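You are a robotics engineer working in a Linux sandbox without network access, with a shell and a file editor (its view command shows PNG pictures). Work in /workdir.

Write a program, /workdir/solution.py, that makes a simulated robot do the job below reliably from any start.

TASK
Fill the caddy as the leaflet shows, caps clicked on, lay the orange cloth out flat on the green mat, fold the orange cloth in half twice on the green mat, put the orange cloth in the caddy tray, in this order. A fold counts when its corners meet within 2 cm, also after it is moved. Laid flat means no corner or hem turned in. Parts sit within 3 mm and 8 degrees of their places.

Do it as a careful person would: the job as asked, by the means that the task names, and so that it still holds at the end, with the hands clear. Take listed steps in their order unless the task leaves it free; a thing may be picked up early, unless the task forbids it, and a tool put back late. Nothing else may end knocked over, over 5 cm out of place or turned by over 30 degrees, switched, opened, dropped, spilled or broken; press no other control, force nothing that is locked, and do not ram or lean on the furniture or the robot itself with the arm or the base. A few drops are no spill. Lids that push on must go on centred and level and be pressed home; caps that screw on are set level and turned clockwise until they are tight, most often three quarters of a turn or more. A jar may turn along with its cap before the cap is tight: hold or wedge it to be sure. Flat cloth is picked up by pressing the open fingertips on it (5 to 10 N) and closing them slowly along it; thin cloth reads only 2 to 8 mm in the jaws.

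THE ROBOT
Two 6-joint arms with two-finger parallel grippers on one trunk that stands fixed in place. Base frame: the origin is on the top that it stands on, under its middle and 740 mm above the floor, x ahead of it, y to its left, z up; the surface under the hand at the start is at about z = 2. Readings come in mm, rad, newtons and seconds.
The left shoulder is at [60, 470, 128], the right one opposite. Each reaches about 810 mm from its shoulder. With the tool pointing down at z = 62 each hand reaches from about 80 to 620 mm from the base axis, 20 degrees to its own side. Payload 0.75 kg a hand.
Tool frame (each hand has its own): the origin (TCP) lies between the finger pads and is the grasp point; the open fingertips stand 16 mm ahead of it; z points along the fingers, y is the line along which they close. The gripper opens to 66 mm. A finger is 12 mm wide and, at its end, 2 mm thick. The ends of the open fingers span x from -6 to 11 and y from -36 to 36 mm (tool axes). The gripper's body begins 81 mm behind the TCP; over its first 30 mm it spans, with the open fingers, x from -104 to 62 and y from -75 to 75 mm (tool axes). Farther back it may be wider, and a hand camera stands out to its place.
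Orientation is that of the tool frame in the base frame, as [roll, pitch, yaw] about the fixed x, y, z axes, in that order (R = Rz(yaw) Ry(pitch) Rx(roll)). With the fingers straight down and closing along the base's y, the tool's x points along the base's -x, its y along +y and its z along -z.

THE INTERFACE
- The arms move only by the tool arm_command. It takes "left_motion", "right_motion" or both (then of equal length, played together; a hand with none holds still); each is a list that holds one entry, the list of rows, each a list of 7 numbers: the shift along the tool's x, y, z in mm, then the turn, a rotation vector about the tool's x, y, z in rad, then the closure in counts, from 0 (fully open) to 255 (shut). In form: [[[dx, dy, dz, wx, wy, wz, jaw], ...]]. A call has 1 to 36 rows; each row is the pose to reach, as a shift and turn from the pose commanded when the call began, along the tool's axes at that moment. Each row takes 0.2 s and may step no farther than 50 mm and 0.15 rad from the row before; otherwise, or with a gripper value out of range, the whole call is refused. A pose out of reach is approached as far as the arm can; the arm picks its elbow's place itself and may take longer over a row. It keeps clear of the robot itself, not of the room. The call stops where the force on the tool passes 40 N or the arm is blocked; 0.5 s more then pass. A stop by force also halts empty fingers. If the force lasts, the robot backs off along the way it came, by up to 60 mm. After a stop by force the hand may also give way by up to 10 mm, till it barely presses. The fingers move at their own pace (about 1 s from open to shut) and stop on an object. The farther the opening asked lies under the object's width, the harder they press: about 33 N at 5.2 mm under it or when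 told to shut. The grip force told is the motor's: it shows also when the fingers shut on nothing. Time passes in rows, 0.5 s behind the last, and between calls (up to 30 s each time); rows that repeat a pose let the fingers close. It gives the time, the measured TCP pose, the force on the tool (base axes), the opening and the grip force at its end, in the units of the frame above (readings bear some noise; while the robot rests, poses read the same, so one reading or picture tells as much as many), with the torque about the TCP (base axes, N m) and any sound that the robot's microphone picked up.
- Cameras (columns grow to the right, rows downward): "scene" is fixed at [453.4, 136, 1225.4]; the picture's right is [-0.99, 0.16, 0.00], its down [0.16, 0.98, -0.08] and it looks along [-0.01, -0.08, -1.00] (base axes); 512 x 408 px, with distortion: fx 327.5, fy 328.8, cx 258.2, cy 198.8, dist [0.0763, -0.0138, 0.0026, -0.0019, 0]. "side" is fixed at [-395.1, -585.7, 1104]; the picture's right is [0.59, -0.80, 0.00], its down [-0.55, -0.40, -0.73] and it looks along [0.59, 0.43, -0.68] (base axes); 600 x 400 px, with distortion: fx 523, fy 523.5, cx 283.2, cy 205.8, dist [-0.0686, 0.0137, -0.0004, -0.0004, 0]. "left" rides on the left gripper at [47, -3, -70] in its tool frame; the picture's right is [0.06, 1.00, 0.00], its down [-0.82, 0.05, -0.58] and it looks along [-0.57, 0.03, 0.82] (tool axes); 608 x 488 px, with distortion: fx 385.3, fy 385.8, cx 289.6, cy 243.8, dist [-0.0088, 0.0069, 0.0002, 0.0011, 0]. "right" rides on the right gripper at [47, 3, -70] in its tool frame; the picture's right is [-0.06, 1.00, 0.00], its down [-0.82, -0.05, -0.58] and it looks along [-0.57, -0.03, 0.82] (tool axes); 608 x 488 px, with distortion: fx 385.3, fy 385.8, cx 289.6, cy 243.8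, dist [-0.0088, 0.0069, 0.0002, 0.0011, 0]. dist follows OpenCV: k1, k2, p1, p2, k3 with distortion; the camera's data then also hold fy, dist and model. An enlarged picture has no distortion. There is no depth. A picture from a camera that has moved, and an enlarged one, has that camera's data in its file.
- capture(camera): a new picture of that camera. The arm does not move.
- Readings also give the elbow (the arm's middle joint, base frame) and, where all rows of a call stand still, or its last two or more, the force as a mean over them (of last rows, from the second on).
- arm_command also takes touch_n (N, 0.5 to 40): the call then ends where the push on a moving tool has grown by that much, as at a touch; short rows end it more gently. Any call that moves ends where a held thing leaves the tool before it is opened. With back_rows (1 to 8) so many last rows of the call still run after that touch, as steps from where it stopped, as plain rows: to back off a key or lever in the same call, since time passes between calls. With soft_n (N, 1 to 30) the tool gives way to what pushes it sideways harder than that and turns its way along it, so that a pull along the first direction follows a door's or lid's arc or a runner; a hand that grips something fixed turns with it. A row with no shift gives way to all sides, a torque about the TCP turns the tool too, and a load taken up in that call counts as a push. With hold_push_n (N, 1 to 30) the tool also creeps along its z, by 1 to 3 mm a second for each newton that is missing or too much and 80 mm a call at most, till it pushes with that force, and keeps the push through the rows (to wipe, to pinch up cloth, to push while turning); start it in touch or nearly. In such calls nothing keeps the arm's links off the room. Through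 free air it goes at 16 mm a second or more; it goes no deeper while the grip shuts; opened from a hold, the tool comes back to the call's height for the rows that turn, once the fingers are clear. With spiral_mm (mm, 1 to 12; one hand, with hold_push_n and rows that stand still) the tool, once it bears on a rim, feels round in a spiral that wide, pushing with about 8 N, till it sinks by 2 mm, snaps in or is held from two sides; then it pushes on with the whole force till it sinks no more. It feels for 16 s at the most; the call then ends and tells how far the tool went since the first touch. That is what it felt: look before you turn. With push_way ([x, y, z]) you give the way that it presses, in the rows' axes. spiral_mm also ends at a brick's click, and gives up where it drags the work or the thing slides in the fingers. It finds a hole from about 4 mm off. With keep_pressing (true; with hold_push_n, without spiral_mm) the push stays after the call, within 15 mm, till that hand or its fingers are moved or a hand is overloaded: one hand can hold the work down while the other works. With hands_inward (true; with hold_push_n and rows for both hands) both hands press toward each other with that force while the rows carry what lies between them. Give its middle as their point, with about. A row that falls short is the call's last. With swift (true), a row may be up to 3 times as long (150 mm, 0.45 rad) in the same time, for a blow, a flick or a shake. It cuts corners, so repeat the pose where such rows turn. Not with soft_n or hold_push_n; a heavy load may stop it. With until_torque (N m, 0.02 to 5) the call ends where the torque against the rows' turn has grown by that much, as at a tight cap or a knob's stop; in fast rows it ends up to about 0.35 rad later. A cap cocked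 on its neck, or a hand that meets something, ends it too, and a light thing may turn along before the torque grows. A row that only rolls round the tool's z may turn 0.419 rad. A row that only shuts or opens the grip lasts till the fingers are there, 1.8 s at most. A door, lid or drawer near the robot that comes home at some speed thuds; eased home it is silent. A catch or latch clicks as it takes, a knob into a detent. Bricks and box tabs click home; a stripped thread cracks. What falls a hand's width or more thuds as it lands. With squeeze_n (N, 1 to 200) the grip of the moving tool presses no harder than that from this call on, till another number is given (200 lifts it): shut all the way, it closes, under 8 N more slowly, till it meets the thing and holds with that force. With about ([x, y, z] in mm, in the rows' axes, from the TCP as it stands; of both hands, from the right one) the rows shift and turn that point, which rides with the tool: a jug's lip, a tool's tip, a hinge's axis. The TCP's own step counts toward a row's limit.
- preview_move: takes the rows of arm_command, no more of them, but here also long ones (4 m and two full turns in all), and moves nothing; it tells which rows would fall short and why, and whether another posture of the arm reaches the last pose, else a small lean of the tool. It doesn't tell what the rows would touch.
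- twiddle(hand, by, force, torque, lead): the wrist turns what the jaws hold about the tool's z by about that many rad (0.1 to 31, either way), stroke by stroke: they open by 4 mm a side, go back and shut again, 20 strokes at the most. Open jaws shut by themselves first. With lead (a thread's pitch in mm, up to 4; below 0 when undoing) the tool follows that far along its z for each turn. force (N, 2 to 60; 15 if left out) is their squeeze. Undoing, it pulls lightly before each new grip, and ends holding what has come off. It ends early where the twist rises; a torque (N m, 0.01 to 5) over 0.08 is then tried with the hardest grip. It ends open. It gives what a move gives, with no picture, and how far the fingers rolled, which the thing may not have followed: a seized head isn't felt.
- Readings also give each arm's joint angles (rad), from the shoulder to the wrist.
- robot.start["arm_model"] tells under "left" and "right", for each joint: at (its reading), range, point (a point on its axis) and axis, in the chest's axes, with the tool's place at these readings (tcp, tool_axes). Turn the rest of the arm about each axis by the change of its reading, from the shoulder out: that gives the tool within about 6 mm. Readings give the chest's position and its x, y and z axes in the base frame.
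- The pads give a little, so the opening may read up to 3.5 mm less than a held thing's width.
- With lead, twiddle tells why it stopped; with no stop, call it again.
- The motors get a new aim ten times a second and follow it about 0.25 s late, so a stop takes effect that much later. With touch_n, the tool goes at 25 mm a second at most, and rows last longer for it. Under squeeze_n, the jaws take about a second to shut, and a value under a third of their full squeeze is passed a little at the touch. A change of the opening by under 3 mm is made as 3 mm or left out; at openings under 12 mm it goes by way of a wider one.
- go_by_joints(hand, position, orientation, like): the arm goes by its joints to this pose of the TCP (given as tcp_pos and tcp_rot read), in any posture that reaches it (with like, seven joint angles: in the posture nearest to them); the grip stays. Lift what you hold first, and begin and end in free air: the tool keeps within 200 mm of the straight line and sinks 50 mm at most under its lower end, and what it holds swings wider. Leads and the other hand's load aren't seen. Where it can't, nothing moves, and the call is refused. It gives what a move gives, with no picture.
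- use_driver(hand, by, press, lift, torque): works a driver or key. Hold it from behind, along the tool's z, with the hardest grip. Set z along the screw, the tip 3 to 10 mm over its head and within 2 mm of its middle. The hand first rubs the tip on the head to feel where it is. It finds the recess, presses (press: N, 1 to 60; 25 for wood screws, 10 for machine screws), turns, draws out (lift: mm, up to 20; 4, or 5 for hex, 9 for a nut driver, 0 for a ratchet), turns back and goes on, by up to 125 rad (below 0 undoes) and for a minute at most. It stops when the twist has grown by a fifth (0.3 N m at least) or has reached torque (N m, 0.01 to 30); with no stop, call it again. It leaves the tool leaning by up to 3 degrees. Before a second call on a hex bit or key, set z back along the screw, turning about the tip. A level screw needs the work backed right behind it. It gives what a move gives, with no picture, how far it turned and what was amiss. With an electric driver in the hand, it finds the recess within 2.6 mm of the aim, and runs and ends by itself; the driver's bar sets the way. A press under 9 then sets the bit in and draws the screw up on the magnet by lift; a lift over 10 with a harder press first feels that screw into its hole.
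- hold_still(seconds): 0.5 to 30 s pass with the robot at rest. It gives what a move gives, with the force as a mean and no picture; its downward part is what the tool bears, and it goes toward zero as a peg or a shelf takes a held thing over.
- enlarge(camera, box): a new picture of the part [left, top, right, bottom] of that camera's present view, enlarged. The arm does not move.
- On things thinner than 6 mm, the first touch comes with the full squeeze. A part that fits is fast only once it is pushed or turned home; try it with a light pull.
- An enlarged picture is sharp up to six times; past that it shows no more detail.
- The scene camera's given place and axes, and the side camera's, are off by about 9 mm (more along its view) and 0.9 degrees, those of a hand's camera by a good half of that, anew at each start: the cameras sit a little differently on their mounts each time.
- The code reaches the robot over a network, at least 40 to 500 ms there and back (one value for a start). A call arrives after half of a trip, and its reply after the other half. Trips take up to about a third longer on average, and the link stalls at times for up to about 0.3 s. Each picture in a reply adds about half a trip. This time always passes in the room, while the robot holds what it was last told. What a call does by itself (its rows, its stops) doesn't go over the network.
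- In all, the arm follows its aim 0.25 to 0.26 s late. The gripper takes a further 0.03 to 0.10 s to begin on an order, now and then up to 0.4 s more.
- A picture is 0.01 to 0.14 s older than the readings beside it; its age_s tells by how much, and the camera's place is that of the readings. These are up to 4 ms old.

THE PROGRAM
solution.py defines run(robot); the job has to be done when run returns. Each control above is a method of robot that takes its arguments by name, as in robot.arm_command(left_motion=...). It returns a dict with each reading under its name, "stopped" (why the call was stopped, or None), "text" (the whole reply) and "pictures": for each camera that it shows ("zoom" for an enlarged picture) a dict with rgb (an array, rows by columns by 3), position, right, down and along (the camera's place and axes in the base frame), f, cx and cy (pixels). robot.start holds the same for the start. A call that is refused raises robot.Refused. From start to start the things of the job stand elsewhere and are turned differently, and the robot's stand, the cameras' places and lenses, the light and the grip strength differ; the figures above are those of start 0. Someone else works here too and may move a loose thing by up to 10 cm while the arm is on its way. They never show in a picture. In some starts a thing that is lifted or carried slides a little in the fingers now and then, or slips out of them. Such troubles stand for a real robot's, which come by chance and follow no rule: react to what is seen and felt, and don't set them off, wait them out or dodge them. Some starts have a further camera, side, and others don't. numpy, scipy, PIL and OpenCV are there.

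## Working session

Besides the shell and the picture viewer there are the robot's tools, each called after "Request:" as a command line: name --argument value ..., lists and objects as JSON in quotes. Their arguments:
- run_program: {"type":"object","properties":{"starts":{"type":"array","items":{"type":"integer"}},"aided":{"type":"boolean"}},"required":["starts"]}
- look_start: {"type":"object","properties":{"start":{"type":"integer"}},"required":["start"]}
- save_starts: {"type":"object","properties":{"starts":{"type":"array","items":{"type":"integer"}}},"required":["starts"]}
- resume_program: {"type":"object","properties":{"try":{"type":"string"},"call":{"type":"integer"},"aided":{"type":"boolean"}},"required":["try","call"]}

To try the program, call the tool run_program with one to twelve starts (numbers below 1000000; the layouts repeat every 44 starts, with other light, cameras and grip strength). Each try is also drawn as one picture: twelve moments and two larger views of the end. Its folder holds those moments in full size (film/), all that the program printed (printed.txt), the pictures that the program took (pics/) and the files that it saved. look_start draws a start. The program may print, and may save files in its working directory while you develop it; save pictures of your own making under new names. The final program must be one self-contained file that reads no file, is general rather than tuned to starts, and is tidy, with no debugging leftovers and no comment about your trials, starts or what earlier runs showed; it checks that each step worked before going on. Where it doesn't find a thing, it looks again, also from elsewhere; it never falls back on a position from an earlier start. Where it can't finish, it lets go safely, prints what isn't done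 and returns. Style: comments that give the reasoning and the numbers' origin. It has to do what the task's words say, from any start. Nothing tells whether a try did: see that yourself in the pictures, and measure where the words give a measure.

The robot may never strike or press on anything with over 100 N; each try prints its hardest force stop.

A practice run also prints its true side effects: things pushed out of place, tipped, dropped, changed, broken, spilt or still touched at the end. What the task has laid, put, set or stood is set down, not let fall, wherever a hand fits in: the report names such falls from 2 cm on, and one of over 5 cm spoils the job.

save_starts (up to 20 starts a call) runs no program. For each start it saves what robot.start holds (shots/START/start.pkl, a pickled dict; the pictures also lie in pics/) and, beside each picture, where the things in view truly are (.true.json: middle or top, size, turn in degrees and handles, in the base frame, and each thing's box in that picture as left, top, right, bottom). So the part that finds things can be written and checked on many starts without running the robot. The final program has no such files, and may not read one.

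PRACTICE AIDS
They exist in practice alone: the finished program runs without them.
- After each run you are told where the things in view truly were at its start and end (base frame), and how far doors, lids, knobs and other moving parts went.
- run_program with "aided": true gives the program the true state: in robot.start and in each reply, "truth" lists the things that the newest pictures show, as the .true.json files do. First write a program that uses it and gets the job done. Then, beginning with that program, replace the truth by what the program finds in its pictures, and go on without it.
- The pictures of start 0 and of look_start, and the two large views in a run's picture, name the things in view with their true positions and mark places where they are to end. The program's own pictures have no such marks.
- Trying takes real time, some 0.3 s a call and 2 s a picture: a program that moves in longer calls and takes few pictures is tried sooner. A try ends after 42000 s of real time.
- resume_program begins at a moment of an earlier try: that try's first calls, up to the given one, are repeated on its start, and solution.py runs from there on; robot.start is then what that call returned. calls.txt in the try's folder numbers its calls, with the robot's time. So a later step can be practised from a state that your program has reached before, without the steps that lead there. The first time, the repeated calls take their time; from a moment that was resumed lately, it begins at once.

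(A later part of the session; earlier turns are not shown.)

```bash
cd /workdir && cat src/a_core.py
```

```text
import contextlib
import copy
import itertools
import re

import cv2
import numpy as np
from scipy.ndimage import binary_fill_holes, distance_transform_edt, gaussian_filter1d, map_coordinates
from scipy.optimize import least_squares
from scipy.spatial import cKDTree
from scipy.spatial.transform import Rotation

# ---------------------------------------------------------------------------
# Geometry.  Lengths are mm and angles rad; a pose is (position, axes as columns).
# ---------------------------------------------------------------------------

X, Y, Z = np.eye(3)


class Trouble(Exception):
    """A step could not be done, and trying on would not help."""


class Setback(Trouble):
    """An attempt went wrong, and another may go better."""


def first(entry):
    return entry[0]


def turn(vector):
    return cv2.Rodrigues(np.asarray(vector, float))[0]


def turn_of(axes):
    return Rotation.from_matrix(axes).as_rotvec()


def unit(vector):
    vector = np.asarray(vector, float)
    return vector / (np.linalg.norm(vector, axis=-1, keepdims=True) + 1e-12)


def length(vector):
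    return np.linalg.norm(vector, axis=-1)


def wrap(angle):
    return (angle + np.pi) % (2 * np.pi) - np.pi


def level(angle):
    """The level unit vector with this bearing."""
    return np.array([np.cos(angle), np.sin(angle), 0.0])


def bearing(vector):
    return np.arctan2(vector[1], vector[0])


def at_height(point, z):
    return np.array([point[0], point[1], z], float)


def tool_axes(heading, lean=0.0, spin=0.0):
    """Fingers down, then leant to point along the heading, then rolled about themselves."""
    return turn(Z * heading) @ turn(-Y * lean) @ np.diag([-1.0, 1.0, -1.0]) @ turn(Z * spin)


def slant_of(axes):
    """The heading along which the fingers point, and their lean."""
    return bearing(axes[:, 2]), np.arccos(min(-axes[2, 2], 1))


def raised(pose, height):
    return pose[0] + height * Z, pose[1]


def between(first, last, share):
    return (first[0] + share * (last[0] - first[0]),
            first[1] @ turn(share * turn_of(first[1].T @ last[1])))


class Camera:
    """A picture with the lens and the pose that it was taken with."""

    def __init__(self, picture, gains=None):
        self.rgb = picture["rgb"] if gains is None else np.minimum(picture["rgb"] * gains, 255).round().astype(np.uint8)
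        self.smooth = cv2.GaussianBlur(self.rgb.astype(np.float32), (0, 0), 0.7)
        self.position = np.array(picture["position"], float)
        u, _, vt = np.linalg.svd(np.array([picture[k] for k in ("right", "down", "along")], float).T)
        self.axes = u @ vt
        self.focus = np.array([picture["f"], picture.get("fy", picture["f"])], float)
        self.middle = np.array([picture["cx"], picture["cy"]], float)
        self.dist = np.array(picture.get("dist", [0] * 5), float)

    def placed(self, position, axes):
        other = copy.copy(self)
        other.position, other.axes = position, axes
        return other

    def nudged(self, change):
        return self.placed(self.position + change[:3], turn(change[3:6]) @ self.axes)

    def depth(self, points):
        return (np.asarray(points) - self.position) @ self.axes[:, 2]

    def project(self, points):
        local = (np.asarray(points, float) - self.position) @ self.axes
        # The lens model holds only near the picture, so what lies far outside is pinned there.
        x, y = (np.clip(local[..., k] / np.maximum(local[..., 2], 1e-3), -1.5, 1.5) for k in (0, 1))
        k1, k2, p1, p2, k3 = self.dist
        r2 = x * x + y * y
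        gain = 1 + r2 * (k1 + r2 * (k2 + r2 * k3))
        bent = np.stack([x * gain + 2 * p1 * x * y + p2 * (r2 + 2 * x * x),
                         y * gain + p1 * (r2 + 2 * y * y) + 2 * p2 * x * y], -1)
        return bent * self.focus + self.middle

    def sees(self, points, margin=3):
        pixels = self.project(points)
        size = np.array(self.rgb.shape[1::-1])
        return (self.depth(points) > 20) & np.all((pixels >= margin) & (pixels <= size - 1 - margin), -1)

    def rays(self, pixels):
        matrix = np.array([[self.focus[0], 0, self.middle[0]], [0, self.focus[1], self.middle[1]], [0, 0, 1]])
        pixels = np.asarray(pixels, float)
        flat = cv2.undistortPoints(pixels.reshape(-1, 1, 2), matrix, self.dist).reshape(-1, 2)
        return (np.c_[flat, np.ones(len(flat))] @ self.axes.T).reshape(pixels.shape[:-1] + (3,))

    def on_plane(self, pixels, z):
        rays = self.rays(pixels)
        return self.position + rays * ((z - self.position[2]) / rays[..., 2])[..., None]


def sample(image, pixels, order=1):
    return map_coordinates(image, [pixels[..., 1], pixels[..., 0]], order=order, mode="nearest")


# ---------------------------------------------------------------------------
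# One arm: its kinematics, and how the truth and the command differ from its readings.
# ---------------------------------------------------------------------------

# Shoulder to elbow, elbow to wrist, wrist to TCP, the upper arm's kink and the joints' ranges,
# all from robot.start["arm_model"].  Joints: waist, shoulder, elbow, roll, pitch, roll.
UPPER_ARM, FOREARM, WRIST, KINK = 305.9, 300.0, 199.7, 0.1956
LOWEST = np.array([-3.0, -1.78, 0.20, -3.0, 0.05, -3.0])
HIGHEST = np.array([3.0, 1.21, 3.05, 3.0, 2.15, 3.0])
FLANGE = np.array([[0, 0, 1], [0, 1, 0], [-1, 0, 0.0]])
# A soft joint stops short of its command: by its give times the arm's weight on it (rad per
# kg m) and by its friction (rad).  Both are first guesses; Arm.learn() refines them.
GIVE = np.array([0, -0.018, -0.027, -0.3, 0, 0])
FRICTION = np.array([0.005, 0.010, 0.0105, 0.0035, 0.006, 0.007])
# How much each joint yields to a torque, against the others.
SOFTNESS = np.array([1, 1, 1.5, 4, 4, 4])
# How far each error of an arm is to be expected from zero.  The task's text gives "some
# millimetres and 2 to 6 degrees" at the tool, and 5 mm and half a degree for a hand's camera.
ERROR_SPREAD = np.r_[0.015, [0.03] * 5,     # the joints' zeros
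                     0.05, 0.05, 0.1, 0.1,  # bending under weight, shoulder to wrist pitch
                     4, 4, 4, 0.01, 0.01,   # the foot's place and tilt
                     4, 3, 5, [0.006] * 3]   # the camera on its mount


class Arm:
    def __init__(self, name, start):
        self.name = name
        self.shoulder = np.array(start["arm_model"][name]["point"][1], float) + [0, 0, start["chest position"][2]]
        self.errors = np.zeros(len(ERROR_SPREAD))
        # The left arm is the right one's mirror image, so three of its joints count backwards.
        self.signs = np.array([-1, 1, 1, -1, 1, -1]) if name == "left" else np.ones(6)
        self.jaw = 0
        self.read(start)
        self.way = np.zeros(6)
        self.lead = np.array([-FRICTION, 0 * FRICTION, FRICTION])
        self.goal = self.q
        self.aim = self.forward(self.q + GIVE * self.weight(self.q))
        self.aim_known = False
        self.target = None
        # The camera's mount as the task's text gives it: pitched by 35 degrees, rolled by 0.06 rad.
        roll = turn(Z * (-0.06 if name == "left" else 0.06))
        self.mount = (roll @ [47.0, 0, -70.0], roll @ turn(-Y * np.radians(35)) @ turn(Z * np.pi / 2))
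        self.lens = Camera(start["pictures"][name])
        self.sightings, self.tips, self.gains = [], None, None

    def read(self, reply):
        self.reading = (np.array(reply[self.name + "_tcp_pos"], float),
                        Rotation.from_euler("xyz", reply[self.name + "_tcp_rot"]).as_matrix())
        self.q = np.array(reply[self.name + "_joint angles"])[[0, 1, 3, 4, 5, 6]] * self.signs
        self.width = reply[self.name + "_width"]
        self.force = np.array(reply[self.name + "_wrist_force"], float)

    def links(self, q):
        """The tool's pose, and each joint's axis and a point on it."""
        waist = turn(Z * q[0])
        upper = waist @ turn(Y * (q[1] + KINK - np.pi / 2))
        fore = upper @ turn(Y * (q[2] - KINK))
        rolled = fore @ turn(X * q[3])
        hand = rolled @ turn(Y * q[4]) @ turn(X * q[5])
        elbow = self.shoulder + UPPER_ARM * upper[:, 0]
        wrist = elbow + FOREARM * fore[:, 0]
        return ((wrist + WRIST * hand[:, 0], hand @ FLANGE),
                np.array([Z, waist[:, 1], waist[:, 1], fore[:, 0], rolled[:, 1], hand[:, 0]]),
                np.array([self.shoulder, self.shoulder, elbow, wrist, wrist, wrist]))

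    def forward(self, q):
        return self.links(q)[0]

    def inverse(self, pose):
        """The joints for a pose, with the wrist bent the way that it starts; None out of reach."""
        position, axes = pose
        wrist = position - WRIST * axes[:, 2] - self.shoulder
        cosine = (wrist @ wrist - UPPER_ARM ** 2 - FOREARM ** 2) / (2 * UPPER_ARM * FOREARM)
        if abs(cosine) > 1.04:
            return None
        bend = np.arccos(np.clip(cosine, -1, 1))
        rise = (np.arctan2(wrist[2], np.hypot(wrist[0], wrist[1]))
                + np.arctan2(FOREARM * np.sin(bend), UPPER_ARM + FOREARM * np.cos(bend)))
        m = (turn(Z * bearing(wrist)) @ turn(Y * (bend - rise))).T @ axes @ FLANGE.T
        return np.array([bearing(wrist), np.pi / 2 - rise - KINK, bend + KINK, np.arctan2(m[1, 0], -m[2, 0]),
                         np.arccos(np.clip(m[0, 0], -1, 1)), np.arctan2(m[0, 1], m[0, 2])])

    def weight(self, q):
        """The arm's weight as a moment about each joint (kg m), from rough masses of its links."""
        (position, axes), joint_axes, points = self.links(q)
        centres = np.array([(points[1] + points[2]) / 2, (points[2] + points[3]) / 2, points[3],
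                            position - 90 * axes[:, 2]])
        masses = np.array([1.0, 0.9, 0.3, 0.8]) * (np.array([2, 3, 5, 6]) > np.arange(6)[:, None])
        arms = masses @ centres - masses.sum(1)[:, None] * points
        return (arms[:, 0] * joint_axes[:, 1] - arms[:, 1] * joint_axes[:, 0]) / 1000

    def joint_errors(self, q):
        return self.errors[:6] + np.r_[0, self.errors[6:10], 0] * self.weight(q)

    def truly(self, q):
        """Where the tool truly is when the joints read q."""
        position, axes = self.forward(q + self.joint_errors(q))
        tilt = turn([self.errors[13], self.errors[14], 0])
        return self.shoulder + self.errors[10:13] + tilt @ (position - self.shoulder), tilt @ axes

    def joints_for(self, pose, slack=0.0):
        """What the joints have to read for the tool to be truly at this pose; None out of reach.

        A joint that would pass its end by less than `slack` stays at that end.
        """
        tilt = turn([self.errors[13], self.errors[14], 0]).T
        true_q = self.inverse((self.shoulder + tilt @ (pose[0] - self.shoulder - self.errors[10:13]), tilt @ pose[1]))
        if true_q is None:
            return None
        q = true_q - self.joint_errors(true_q - self.errors[:6])
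        return np.clip(q, LOWEST, HIGHEST) if np.all((q > LOWEST - slack) & (q < HIGHEST + slack)) else None

    def reaches(self, pose, elbow=0.45):
        """Whether the pose can be had with elbow and wrist bent; straight, they fall short of commands."""
        q = self.joints_for(pose)
        return q is not None and q[2] > elbow and q[4] > 0.22

    def follows(self, poses):
        """Whether the tool can go through these poses along straight lines, with no joint passing its end."""
        plan = [self.joints_for(between(a, b, share), 0.05) for a, b in zip(poses, poses[1:]) for share in np.linspace(0, 1, 7)]
        return all(q is not None for q in plan) and np.abs(np.diff(plan, axis=0)).max() < 1.2

    def read_camera(self, camera):
        """A picture's own pose is free of the readings' noise, so it gives the joints best."""
        axes = camera.axes @ self.mount[1].T
        q = self.inverse((camera.position - axes @ self.mount[0], axes))
        if q is not None and np.abs(q - self.q).max() < 0.1:
            self.q = q

    def true_mount(self, errors=None):
        errors = self.errors if errors is None else errors
        return self.mount[0] + errors[15:18], turn(errors[18:21]) @ self.mount[1]

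    def eye(self, pose):
        """The hand camera's pose when the tool is at this one."""
        offset, axes = self.true_mount()
        return pose[0] + pose[1] @ offset, pose[1] @ axes

    def eye_slopes(self, q):
        """How the hand camera shifts and turns with each of the arm's errors, as columns."""
        pose, joint_axes, points = self.links(q + self.joint_errors(q))
        eye, none = self.eye(pose)[0], np.zeros((3, 3))
        joints = np.c_[np.cross(joint_axes, eye - points), joint_axes].T
        tilts = np.c_[np.cross([X, Y], eye - self.shoulder), [X, Y]].T
        return np.c_[joints, (joints * self.weight(q))[:, 1:5], np.r_[np.eye(3), none], tilts,
                     np.r_[pose[1], none], np.r_[none, pose[1]]]

    @property
    def pose(self):
        return self.truly(self.q)

    def heading(self, point):
        return bearing(np.asarray(point)[:2] - self.shoulder[:2])

    def sinking_way(self):
        """The way to shift the command so that the soft joints press straight down and don't wander."""
        (position, _), joint_axes, points = self.links(self.q)
        slopes = np.cross(joint_axes, position - points)
        # Friction holds part of the load, so that about 0.7 of the springs' give shows.
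        return unit(0.7 * unit(-(SOFTNESS * slopes[:, 2]) @ slopes) - 0.3 * Z)

    def command_for(self, q):
        """The pose to command so that the joints go on to q, given the way that each goes."""
        change = q - self.goal
        self.way = np.where(np.abs(change) > 3e-4, np.sign(change), self.way)
        self.goal = np.where(np.abs(change) > 3e-4, q, self.goal)
        return self.forward(q + GIVE * self.weight(q) + self.lead[self.way.astype(int) + 1, np.arange(6)])

    def learn(self, start_q):
        """After a free move: what is left to the goal corrects the command or the joints' leads."""
        short = self.goal - self.q
        if not self.aim_known:
            # Pressing shifts the command by an amount that isn't told, but doesn't turn it.
            self.aim = (self.aim[0] + self.reading[0] - self.forward(self.goal)[0], self.aim[1])
            self.aim_known = True
        elif np.abs(short).max() < 0.04:
            moved = np.abs(self.q - start_q) > 0.001
            self.lead[self.way.astype(int) + 1, np.arange(6)] += 0.6 * short * moved
            usual = np.outer([-1, 0, 1], FRICTION)
            self.lead = usual + np.clip(self.lead - usual, -0.015, 0.015)
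```

```bash
cd /workdir && cat src/e_caddy.py
```

```text
# ---------------------------------------------------------------------------
# Filling the caddy.  The left hand does it all: the leaflet stands in the right one's way.
# ---------------------------------------------------------------------------

LEANS = np.r_[np.arange(0, 0.8, 0.05), np.arange(0.8, 1.07, 0.025)]
# A part that had to be taken with more lean than this is stood down and taken anew from above.
MOST_LEAN = 0.42
# Free spots for that, in the mat's axes: near enough for upright fingers, far enough for leaning ones.
STAGES = [(60, 160), (100, 160), (20, 160), (100, 100), (20, 100), (60, 40), (170, 300), (170, 380)]
# Views of the table as (point in the mat's axes, spin); the first two cover where the parts stand.
TABLE_VIEWS = [((200, 440), 0), ((220, 170), 0), ((240, 300), 0.5), ((130, 60), -0.4), ((60, 470), 0.4),
               ((0, 200), 0), ((0, -60), 0)]
# The wells leave 0.6 mm of play.  If a part doesn't sink in where it is seen to fit, it is tried
# this far off, first along the camera's line of sight, where the pictures tell least.
NUDGES = [(0, 0), (0, 0), (0.9, 0), (-0.9, 0), (0, 0.9), (0, -0.9), (1.7, 0), (-1.7, 0)]
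# A part that lies is taken with the fingers leant toward its foot by this much; standing it up leans them by the rest
# of a right angle the other way.  With more, the gripper's marker cube would meet the table.
RIGHTING = -0.62
EMPTY = 5.0  # the jaws read more than this on the thinnest end of any part


class Way:
    """Poses from the cruising height down to a hold, and the least room that they leave."""

    def __init__(self, poses, heading, lean, gap):
        self.poses, self.heading, self.lean, self.gap = poses, heading, lean, gap


class CaddyWork:
    def __init__(self, rig):
        self.rig, self.arm, self.parts = rig, rig.left, make_parts()
        # The part in the fingers, its foot and axis in the tool's axes, and the lean it was taken with.
        self.load = self.hold = self.lean = None

    def note(self, *a):
        pass

    # Planning.

    def gap(self, poses, width, skip, load=None):
        """The least room that the hand, and the points of its load, have at these poses."""
        fingers = finger_points(width)
        own = np.vstack([HAND_BODY, fingers, LINE_OF_SIGHT] + ([] if load is None else [load]))
        points = np.array([place + own @ axes.T for place, axes in poses])
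        hand = points[:, :len(HAND_BODY) + len(fingers)].reshape(-1, 3)
        every = points.reshape(-1, 3)
        gaps = [room_gap(self.rig.mat, every), 4 + points[:, :len(HAND_BODY), 2].min(),
                4 + box_gap(self.rig.caddy.own(hand), np.r_[-CADDY_HALF, 0], np.r_[CADDY_HALF, CADDY_TOP]).min()]
        return min(gaps + [part_gap(part, every) for part in self.parts if part.foot is not None and part not in skip])

    def way_in(self, pose, heading, lean, part, foot, upright):
        """The best of a few ways down to this pose."""
        load, best = (part.skin((foot, part.axis)) - pose[0]) @ pose[1], None
        # Far out, the hand has to come up as it draws back, or the wrist would straighten.
        for slant, easing in [(0, 0)] if upright or lean == 0 else [(0.8, 0), (0.4, 0), (0.8, 0.5), (0.4, 0.5), (0, 0)]:
            back = (CRUISE - foot[2]) * (Z - slant * np.tan(lean) * level(heading))
            poses = [tip_pose(pose[0] + pose[1] @ TIP + share * back,
                              turn(np.cross(Z, level(heading)) * easing * lean * share) @ pose[1])
                     for share in np.linspace(1, 0, 7)]
            if all(self.arm.reaches(poses[k], elbow) for k, elbow in ((0, 0.5), (2, 0.42), (4, 0.36), (5, 0.36))):
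                way = Way(poses, heading, lean, self.gap(poses, part.opening, [part, part.on] if upright else [part], load))
                best = way if best is None or way.gap > best.gap else best
                if best.gap > 6:
                    break
        return best

    def rated_way(self, pose, heading, lean, part, foot, upright=False):
        """What the way to this pose is worth, by the room that it leaves and the strain on the arm, and the way."""
        q = pose and self.arm.joints_for(pose)
        if q is None or q[2] < 0.36 or q[4] < 0.25 or np.abs(q[[3, 5]]).max() > 2.7:
            return -np.inf, None
        way = self.way_in(pose, heading, lean, part, foot, upright)
        if way is None or way.gap <= 0:
            return -np.inf, None
        return min(way.gap, 10) + 3 * min(way.gap - 4, 0) - 30 * max(0.7 - q[2], 0), way

    def best_way(self, part, foot, leans, upright=False):
        """The best way to hold a part that stands at `foot`, leaning little."""
        own, best = self.arm.heading(foot), (-np.inf, None)
        for lean in leans:
            if best[0] > 10 - 20 * lean:
                break
            for aside in np.arange(-7, 8) * np.pi / 8 if lean < 0.25 else np.arange(-5, 6) * 0.2:
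                heading = own + aside
                pose = self.held_pose(foot, heading, lean) if self.load else grip_pose(part, foot, heading, lean)
                worth, way = self.rated_way(pose, heading, lean, part, foot, upright)
                best = max(best, (worth - 20 * lean - 0.8 * abs(aside), way), key=first)
        return best[1]

    def lying_way(self, part, foot, leans=np.arange(-0.9, 0.91, 0.15)):
        """The best way to a part that lies: if there is one, that in which the hand can stand it up."""
        best = (-np.inf, None)
        for about, lean, roll in [(0, RIGHTING, 0), *itertools.product((0, np.pi), leans, np.arange(-0.45, 0.46, 0.15))]:
            axes = turn(part.axis * roll) @ tool_axes(bearing(part.axis) + about, lean)
            worth, way = self.rated_way(lying_grip_pose(part, foot, axes), *slant_of(axes), part, foot)
            best = max(best, (worth - 4 * abs(lean) - 20 * abs(roll) + 20 * (lean == RIGHTING), way), key=first)
        return best[1]

    def held_pose(self, foot, heading, lean, axis=Z):
        """The tool's pose that has the load rise from `foot` along this axis."""
        axes = tool_axes(heading, lean)
        tilt = np.cross(axes @ self.hold[1], axis)
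        axes = turn(unit(tilt) * np.arccos(np.clip(axis @ axes @ self.hold[1], -1, 1))) @ axes
        return foot - axes @ self.hold[0], axes

    def load_pose(self, pose=None):
        place, axes = pose or self.arm.pose
        return place + axes @ self.hold[0], axes @ self.hold[1]

    def travel(self, pose, jaw=None):
        """Swings to a pose at the cruising height or above; by way of home, if that leaves more room."""
        rig, arm = self.rig, self.arm
        poses = [arm.truly(q) for q in np.linspace(arm.q, rig.rows_for(arm, [pose])[0], 9)]
        load = self.load.skin(self.hold) if self.load else None
        room = [self.gap(some, FULL_WIDTH, [self.load], load) for some in (poses[1:-1], poses[::8])]
        if room[0] < min(6, room[1] - 2):
            rig.swing({arm: rig.home(arm)})
        rig.swing({arm: pose}, jaws=None if jaw is None else {arm: jaw})

    # Looking.

    def cover(self, camera, skip=(), pose=None):
        """Labels with -1 on the fingers, their load and the parts whose places are known."""
        cover = finger_cover(camera, pose or self.arm.pose, self.arm.width)
        for part in self.parts:
            if part is self.load:
                part.draw(cover, camera, False, self.load_pose(pose))
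            elif part.foot is not None and part not in skip:
                part.draw(cover, camera, False)
        return cover

    def table_spots(self):
        """Every 2 mm of the table and the mat in front of the left arm on which a part can stand."""
        own = np.stack(np.meshgrid(np.arange(-200, 368, 2.0), np.arange(-240, 585, 2.0), [0.0]), -1).reshape(-1, 3)
        own[:, 2] = MAT_TOP * np.all(np.abs(own[:, :2]) < MAT_HALF, 1)
        spots = self.rig.mat.world(own[(own[:, 0] < 165) | (own[:, 1] > -20)])
        return spots[np.any(np.abs(self.rig.caddy.own(spots)[:, :2]) > CADDY_HALF + 5, 1)]

    def overlook(self, point, spin=0.0, distance=430.0):
        rig, arm = self.rig, self.arm
        views = (rig.view_of(arm, point, 0, lean, spin, distance, 0.25) for lean in np.arange(0, 1.01, 0.1))
        view = next((view for view in views if arm.reaches(view, 0.6)), None)
        if view:
            self.travel(view)
        return rig.look(arm)

    def find_parts(self, fallen):
        """Finds all the parts that are still to be put in, since any of them may have been moved, or have `fallen`."""
        wanted = [part for part in self.parts if not part.done and part is not self.load]
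        views, spots = [], self.table_spots()
        for part in wanted:
            part.foot = None
        for point, spin in TABLE_VIEWS:
            camera = self.overlook(self.rig.mat.world([*point, 20]), spin)
            views.append((camera, self.cover(camera)))
            # The big, many-coloured ones go first, so that their bits aren't taken for small ones.
            for part in sorted(wanted, key=lambda part: (part.on is not None, -part.radius)) * (len(views) > 1):
                if part.foot is None:
                    # No picture tells which end of a lying cap is the open one.
                    ways = (False, True) if fallen and part.well else (False,)
                    _, part.foot, part.axis = max((find_part(part, views, spots, lying) for lying in ways), key=first)
                    for camera, cover in views * (part.foot is not None):
                        part.draw(cover, camera, False)
            if all(part.foot is not None for part in wanted):
                break
        self.note("found", None)

    def spot(self, part, camera, reach):
        """Refines where a part is; False if the picture doesn't show it there."""
        behind = [other for other in self.parts if other.foot is not None and
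                  length(other.middle - camera.position) >= length(part.middle - camera.position)]
        fit = PartFit(camera, part, (part.foot, part.axis), np.diag([reach, reach, 1, 0, 0, 0.1 * part.lies]), self.cover(camera, behind), reach)
        self.note("spot", part, fit, camera)
        if fit.good:
            part.foot, part.axis = fit.pose
        return fit.good

    def check_load(self, camera):
        """Measures how the load sits in the fingers: where it was, or else where it has slid to."""
        place, axes = self.arm.pose
        # A black part has no edge against the black fingers, and a cap's outline hardly tells its tilt.
        cover = finger_cover(camera, (place, axes), self.arm.width - 3) * (self.load.profile[0, 2] == BLACK)
        fits, tilt = [], 0.01 if self.load.on else 0.1
        for shifts, tilts, reach in (([1, 0.5, 1], [0.01, 0.01, 0], 2), ([4, 1, 4], [0.01, tilt, 0], 6)):
            spread = np.zeros((6, 6))
            spread[:3, :3], spread[3:, 3:] = axes * shifts, axes * tilts
            fits.append(PartFit(camera, self.load, self.load_pose(), spread, cover, reach))
        fit = fits[1] if fits[1].share > fits[0].share + 0.12 else fits[0]
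        self.note("load", self.load, fit, camera, fits)
        if fit.share < 0.3 or self.arm.width < EMPTY:
            raise Setback("the %s is not seen in the fingers" % self.load.name)
        self.hold = ((fit.pose[0] - place) @ axes, fit.pose[1] @ axes)

    def check_upright(self):
        if length(self.hold[1] - Z @ tool_axes(0, self.lean)) > 0.1:
            raise Setback("the %s has tipped in the fingers" % self.load.name)

    def track_caddy(self, camera, guess):
        """Moves the caddy, and what it holds, to where the picture shows it; False if not near the guess."""
        caddy = Caddy(guess.place)
        caddy.empty = self.rig.caddy.empty
        seen = Sighting(camera, [caddy], 0.06, 15, self.cover(camera) < 0)
        if seen.good:
            # The camera's pose is known, so whatever it seems to be off by is the caddy's doing.
            carry = camera.axes @ seen.camera.axes.T
            middle = camera.position + carry @ (at_height(seen.places, CADDY_TOP) - seen.camera.position)
            self.shift_caddy(np.r_[middle[:2], seen.places[2] + turn_of(carry)[2]])
        return seen.good

    def look_for_caddy(self):
        """Finds the caddy anew, wherever it has been pushed; returns the picture that shows it."""
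        for spin in (0, 0.6, -0.6):
            camera = self.overlook(self.rig.caddy.world([90, 0, 20]), spin, 430)
            if self.track_caddy(camera, self.rig.caddy):
                return camera
            found = find_caddy(camera)
            if found and self.track_caddy(camera, found):
                return camera
        raise Trouble("the caddy was not found again")

    def shift_caddy(self, place):
        caddy = self.rig.caddy
        for part in self.parts:
            if part.done:
                part.foot = caddy.world(caddy.own(part.foot), place)
        caddy.place = place

    # Handling.

    def pick(self, part):
        """Takes a part from the table and lifts it."""
        rig, arm = self.rig, self.arm
        # At the arm's full stretch the fingertips may stop a little short of the part's middle.
        for short in (0, 3, 6):
            planned = part.foot - short * level(arm.heading(part.foot))
            way = self.lying_way(part, planned) if part.lies else self.best_way(part, planned, LEANS)
            if way:
                break
        else:
            raise Trouble("the hand cannot get at the " + part.name)
        self.note("pick", part, way)
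        self.travel(way.poses[0], jaw_for(part.opening))
        # The first look is from as far up the way as shows the whole part.
        k = next((k for k in (3, 4) if arm.lens.placed(*arm.eye(way.poses[k])).sees(part.skin((part.foot, part.axis)), 8).all()), 5)
        rig.move({arm: way.poses[1:k + 1]})
        for _ in range(4):
            if not self.spot(part, rig.picture(arm), 4) or length(part.foot - planned) > 14:
                rig.move({arm: way.poses[k::-1]})
                part.foot = None
                raise Setback("the %s is not where it was" % part.name)
            part.foot[2] = planned[2] + np.clip(part.foot[2] - planned[2], -1.5, 1.5)
            for share in np.linspace(1, 0, 7):
                shift = part.foot - planned - (1 - share) * level(way.heading) * ((part.foot - planned) @ level(way.heading))
                poses = [(place + shift, axes) for place, axes in way.poses]
                if all(arm.reaches(pose, 0.33) for pose in poses):
                    break
            if k == 6 and length(arm.pose[0] - poses[6][0]) < 2:
                break
            rig.move({arm: poses[min(k + 1, 5):6] + [raised(poses[6], 2)]}, speed=100)
            rig.move({arm: poses[6:]}, free=False)
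            k = 6
        place, axes = arm.pose
        self.hold, self.lean = ((part.foot - place) @ axes * [1, 0, 1], Z @ axes), way.lean
        if part.lies:
            # The closing fingers turn it square to themselves.  The lean is the one that would stand it up.
            self.hold = self.hold[0], unit(part.axis @ axes * [1, 0, 1])
            self.lean = np.arctan2(-self.hold[1][0], -self.hold[1][2]) % (2 * np.pi)
        rig.stay({arm: SHUT})
        # The pads give, so a held thing reads up to 3.5 mm too narrow.
        if not -4.5 < arm.width - 2 * part.radius + 1 * (part.on is None) < 2:
            rig.stay({arm: jaw_for(part.opening)})
            rig.move({arm: poses[5::-1]})
            part.foot = None
            raise Setback("the fingers missed the " + part.name)
        self.load, part.foot, part.axis = part, None, Z
        rig.move({arm: [raised(poses[6], 4)] + poses[5::-1]}, speed=130)
        self.check_load(rig.picture(arm))

    def let_go(self, way):
        """Opens the fingers, leaves the load where it stands and draws back along the way."""
        rig, arm, part = self.rig, self.arm, self.load
        part.foot, self.load = self.load_pose()[0], None
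        rig.stay({arm: jaw_for(part.opening - 4)})
        aside = (arm.pose[0] - way.poses[6][0]) * [1, 1, 0]
        arm.target = None
        rig.move({arm: [(place + aside, axes) for place, axes in way.poses[4::-2]]}, speed=130, free=False)
        if not arm.aim_known:
            rig.fix_aim(arm)

    def standing_spots(self):
        """Yields where the load could stand so that upright fingers can take it, as (room, foot, axis, way)."""
        for own in STAGES:
            foot = self.rig.mat.world([*own, MAT_TOP * (own[1] < MAT_HALF[1])])
            way = self.best_way(self.load, foot, [self.lean])
            if way:
                yield min(way.gap, self.gap([grip_pose(self.load, foot, self.arm.heading(foot), 0)], self.load.opening, [])), foot, Z, way

    def lying_spots(self):
        """Yields where the load could lie so that leaning fingers can take it and stand it up."""
        part = self.load
        for own, aside in itertools.product(STAGES[:6], (1.2, -1.2, 1.6, -1.6, 0.8, -0.8)):
            middle = self.rig.mat.world([*own, MAT_TOP + part.radius])
            part.axis = -level(self.arm.heading(middle) + aside)
            foot = middle - part.height / 2 * part.axis
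            pose = self.held_pose(foot, bearing(-self.hold[1][0] * part.axis), 0, part.axis)
            ways = self.rated_way(pose, *slant_of(pose[1]), part, foot)[1], self.lying_way(part, foot, [])
            if all(ways):
                yield min(way.gap for way in ways), foot, part.axis, ways[0]

    def stage(self):
        """Sets the load down where the fingers can take it better; upright, if the hold allows."""
        rig, arm, part = self.rig, self.arm, self.load
        best, stands = None, self.lean < LEANS[-1] + 0.05
        for spot in self.standing_spots() if stands else self.lying_spots():
            best = max(best or spot, spot, key=first)
            if best[0] >= 6:
                break
        if best is None:
            raise Trouble("there is no free spot to set the %s on" % part.name)
        _, foot, part.axis, way = best
        self.travel(way.poses[0])
        rig.move({arm: way.poses[1:6]}, speed=130)
        # Seen or not, the load has to be set down; the soft arm makes up for what it may have slid.
        with contextlib.suppress(Setback):
            self.check_load(rig.picture(arm))
        end = self.held_pose(foot, way.heading, way.lean) if stands else way.poses[6]
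        rig.move({arm: [raised(end, 6)]}, speed=60)
        rig.move({arm: [raised(end, -2.5 if stands else -1)]}, speed=30, free=False)
        self.let_go(way)
        part.foot[2] = foot[2]

    def seat_of(self, part):
        """Where the part's foot is to end, and how far above that it first meets the well or its holder."""
        if part.well:
            return at_height(self.rig.caddy.well(part.well), CADDY_FLOOR), CADDY_TOP - CADDY_FLOOR
        return part.on.foot + part.seat * Z, part.depth

    def sight_seat(self, part, way):
        """Looks past the load at its well or holder from close by, so that the arm's errors cancel."""
        rig, arm = self.rig, self.arm
        seat, depth = self.seat_of(part)
        marks = (part.on.around(np.array([[0.5], [0.75]]) * part.on.height, part.on.radius, np.arange(0, 6.2, 0.4))[0].reshape(-1, 3)
                 if part.on else round_edge(seat + depth * Z, part.radius + 3, BRIGHTER)[:, :3])
        top, best = seat + (max(depth, part.on.height - part.seat if part.on else 0) + 12) * Z, (-np.inf, way.poses[0])
        for offset in itertools.product((-20, 0, 20), (-48, -32, -16, 0, 16, 32, 48), (0, 20, 50)):
            pose = self.held_pose(top + turn(Z * way.heading) @ offset, way.heading, way.lean)
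            camera = arm.lens.placed(*arm.eye(pose))
            clear = sample(self.cover(camera, [part.on], pose), camera.project(marks), 0) == 0
            worth = (camera.sees(marks, 8) & clear).mean() - length(offset) / 200
            if worth > best[0] and arm.reaches(pose) and self.gap([pose], arm.width, [], part.skin(self.hold)) > 6:
                best = (worth, pose)
        pose = best[1]
        rig.move({arm: [(at_height(pose[0], max(pose[0][2], arm.pose[0][2])), pose[1]), pose]}, speed=130)
        camera = rig.picture(arm)
        self.check_load(camera)
        self.check_upright()
        if part.on:
            return self.spot(part.on, camera, 3)
        well = find_well(camera, rig.caddy.well(part.well), WELLS[part.well][2], self.cover(camera))
        self.note("well", part, well, camera)
        if well is not None:
            self.shift_caddy(rig.caddy.place + well - rig.caddy.well(part.well))
        return well is not None

    def enter(self, part, way):
        """Lowers the load till it has sunk into its well or onto its holder; False if it never does."""
        rig, arm = self.rig, self.arm
        seat, depth = self.seat_of(part)
        # The first approach can be 5 mm off, so it stays above the spray's nozzle.
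        hover = 3.5 + (max(part.on.height - part.seat - depth, 0) if part.on else 0)
        over = self.held_pose(seat + (depth + hover + 20) * Z, way.heading, way.lean)
        height = max(over[0][2], arm.pose[0][2])
        rig.move({arm: [(at_height(arm.pose[0], height), over[1]), (at_height(over[0], height), over[1]), over]}, speed=120)
        bias, gains = np.zeros(3), itertools.chain([0.8, 0.8, 0.5], itertools.repeat(0.35))
        for along, across in NUDGES:
            mouth = seat + depth * Z + along * level(way.heading) + across * level(way.heading + np.pi / 2)
            for within in np.arange(0.4, 1, 0.08):
                self.check_load(rig.ease_in(arm, self.held_pose(mouth + hover * Z - bias, way.heading, way.lean)))
                miss = self.load_pose()[0] - mouth - hover * Z
                self.note("hover", part, self.load_pose()[0] - mouth)
                self.check_upright()
                bias, ready, hover = bias + next(gains) * miss, length(miss[:2]) < within and hover < 5, 3.5
                if ready:
                    break
            # The soft joints keep the push to some 10 N if the load lands on the rim.
            rig.ease_on(arm, np.clip(3.5 + miss[2], 0, 8) + 4.3)
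            rig.picture(arm)
            self.note("peck", part, self.load_pose()[0] - mouth)
            if self.load_pose()[0][2] < mouth[2] - 2.3:
                return True
        return False

    def press_home(self, part):
        """Presses on the cap with the shut fingertips, till it is heard to snap on."""
        rig, arm = self.rig, self.arm
        top = part.foot + part.height * Z
        pose = tip_pose(top, tool_axes(arm.heading(top)))
        rig.move({arm: [(at_height(pose[0], arm.pose[0][2]), pose[1])]}, jaws={arm: SHUT})
        for force in (30, 36, 40, 40):
            rig.move({arm: [raised(pose, 20), raised(pose, 7)]}, speed=100)
            rig.settle([arm], 1.2, 2)
            way = arm.sinking_way()
            if force <= 30:
                reply = rig.stay({arm: SHUT}, rows=8, hold_push_n=force, push_way=(way @ arm.aim[1]).tolist())
            else:
                reply = rig.send({arm: [(raised(arm.reading, -min(deep, 7)), (arm.aim[0] + deep * way, arm.aim[1]))
                                        for deep in range(3, 48, 3)]}, touch_n=force)
            self.note("press", part, force, reply, arm.pose[0] - pose[0])
            rig.move({arm: [raised(arm.pose, 20), tip_pose(at_height(top, CRUISE + 15), pose[1])]}, speed=130, free=False)
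            rig.fix_aim(arm)
            if "snap" in " ".join(rig.heard):
                break
        rig.stay({arm: 0})

    def put_in(self, part):
        """Carries the load to its place in the caddy and leaves it there."""
        rig, arm = self.rig, self.arm
        rig.heard.clear()
        for _ in range(3):
            way = self.best_way(part, self.seat_of(part)[0], [self.lean], upright=True)
            if way is None:
                raise Setback("there is no room for the hand at the %s's place" % part.name)
            self.note("put", part, way)
            self.travel(way.poses[0])
            if self.sight_seat(part, way):
                break
            rig.rise([arm], way.poses[0][0][2])
            self.look_for_caddy()
        else:
            raise Setback("the %s's place is not seen" % part.name)
        if not self.enter(part, way):
            raise Setback("the %s does not go into its place" % part.name)
        seat = self.seat_of(part)[0]
        rig.ease_on(arm, max(1, self.load_pose()[0][2] - seat[2] + 2.5))
        self.note("in", part, self.load_pose()[0] - seat)
        self.let_go(way)
        part.foot, part.done = seat, True
        rig.caddy.empty.discard(part.well)
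        if part.on and "snap" not in " ".join(rig.heard):
            self.press_home(part)
        clicked = part.on and "snap" in " ".join(rig.heard)
        if self.spot(part, rig.picture(arm), 4) or self.spot(part, self.look_for_caddy(), 4):
            # The caddy is light, and may have slid a little under the push.
            seat = self.seat_of(part)[0]
            moved, part.foot = part.foot - seat, seat
            self.shift_caddy(rig.caddy.place + moved * [1, 1, 0])
        elif not clicked:
            part.foot, part.done = None, False
            rig.caddy.empty |= {part.well} - {None}
            raise Setback("the %s is not seen in its place" % part.name)
        if part.on and not clicked:
            print("The %s was not heard to click on." % part.name)

    def recover(self):
        """After a setback: gets the hand clear, and sets down whatever it still holds."""
        rig, arm, part = self.rig, self.arm, self.load
        rig.stay({arm: arm.jaw}, rows=4)
        if part and arm.width < EMPTY:
            self.load = None
            rig.stay({arm: 0})
        elif part and arm.width < 2 * part.radius - 5:
            # It has slid down till the fingers caught it by its narrow end, which their opening tells.
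            heights, radii, _ = part.profile[:-1].T
            off = np.abs(2 * radii - 1.5 - arm.width)
            caught = heights[off < off.min() + 0.5].mean()
            self.hold = (self.hold[0] + self.hold[1] * ((TIP - self.hold[0]) @ self.hold[1] - caught), self.hold[1])
        rig.rise([arm], CRUISE + max(60, length(self.hold[0]) if self.load else 0))
        rig.fix_aim(arm)
        if self.load:
            self.stage()

    def fill(self):
        self.find_parts(False)
        for part in self.parts:
            for _ in range(10):
                try:
                    if part.foot is None:
                        self.find_parts(True)
                    if part.foot is None:
                        raise Trouble("the %s was not found" % part.name)
                    self.pick(part)
                    if self.lean > MOST_LEAN:
                        self.stage()
                        continue
                    self.put_in(part)
                    break
                except Setback as setback:
                    self.note("setback", part, setback)
                    self.recover()
            else:
                raise Trouble("the %s could not be put in" % part.name)
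```

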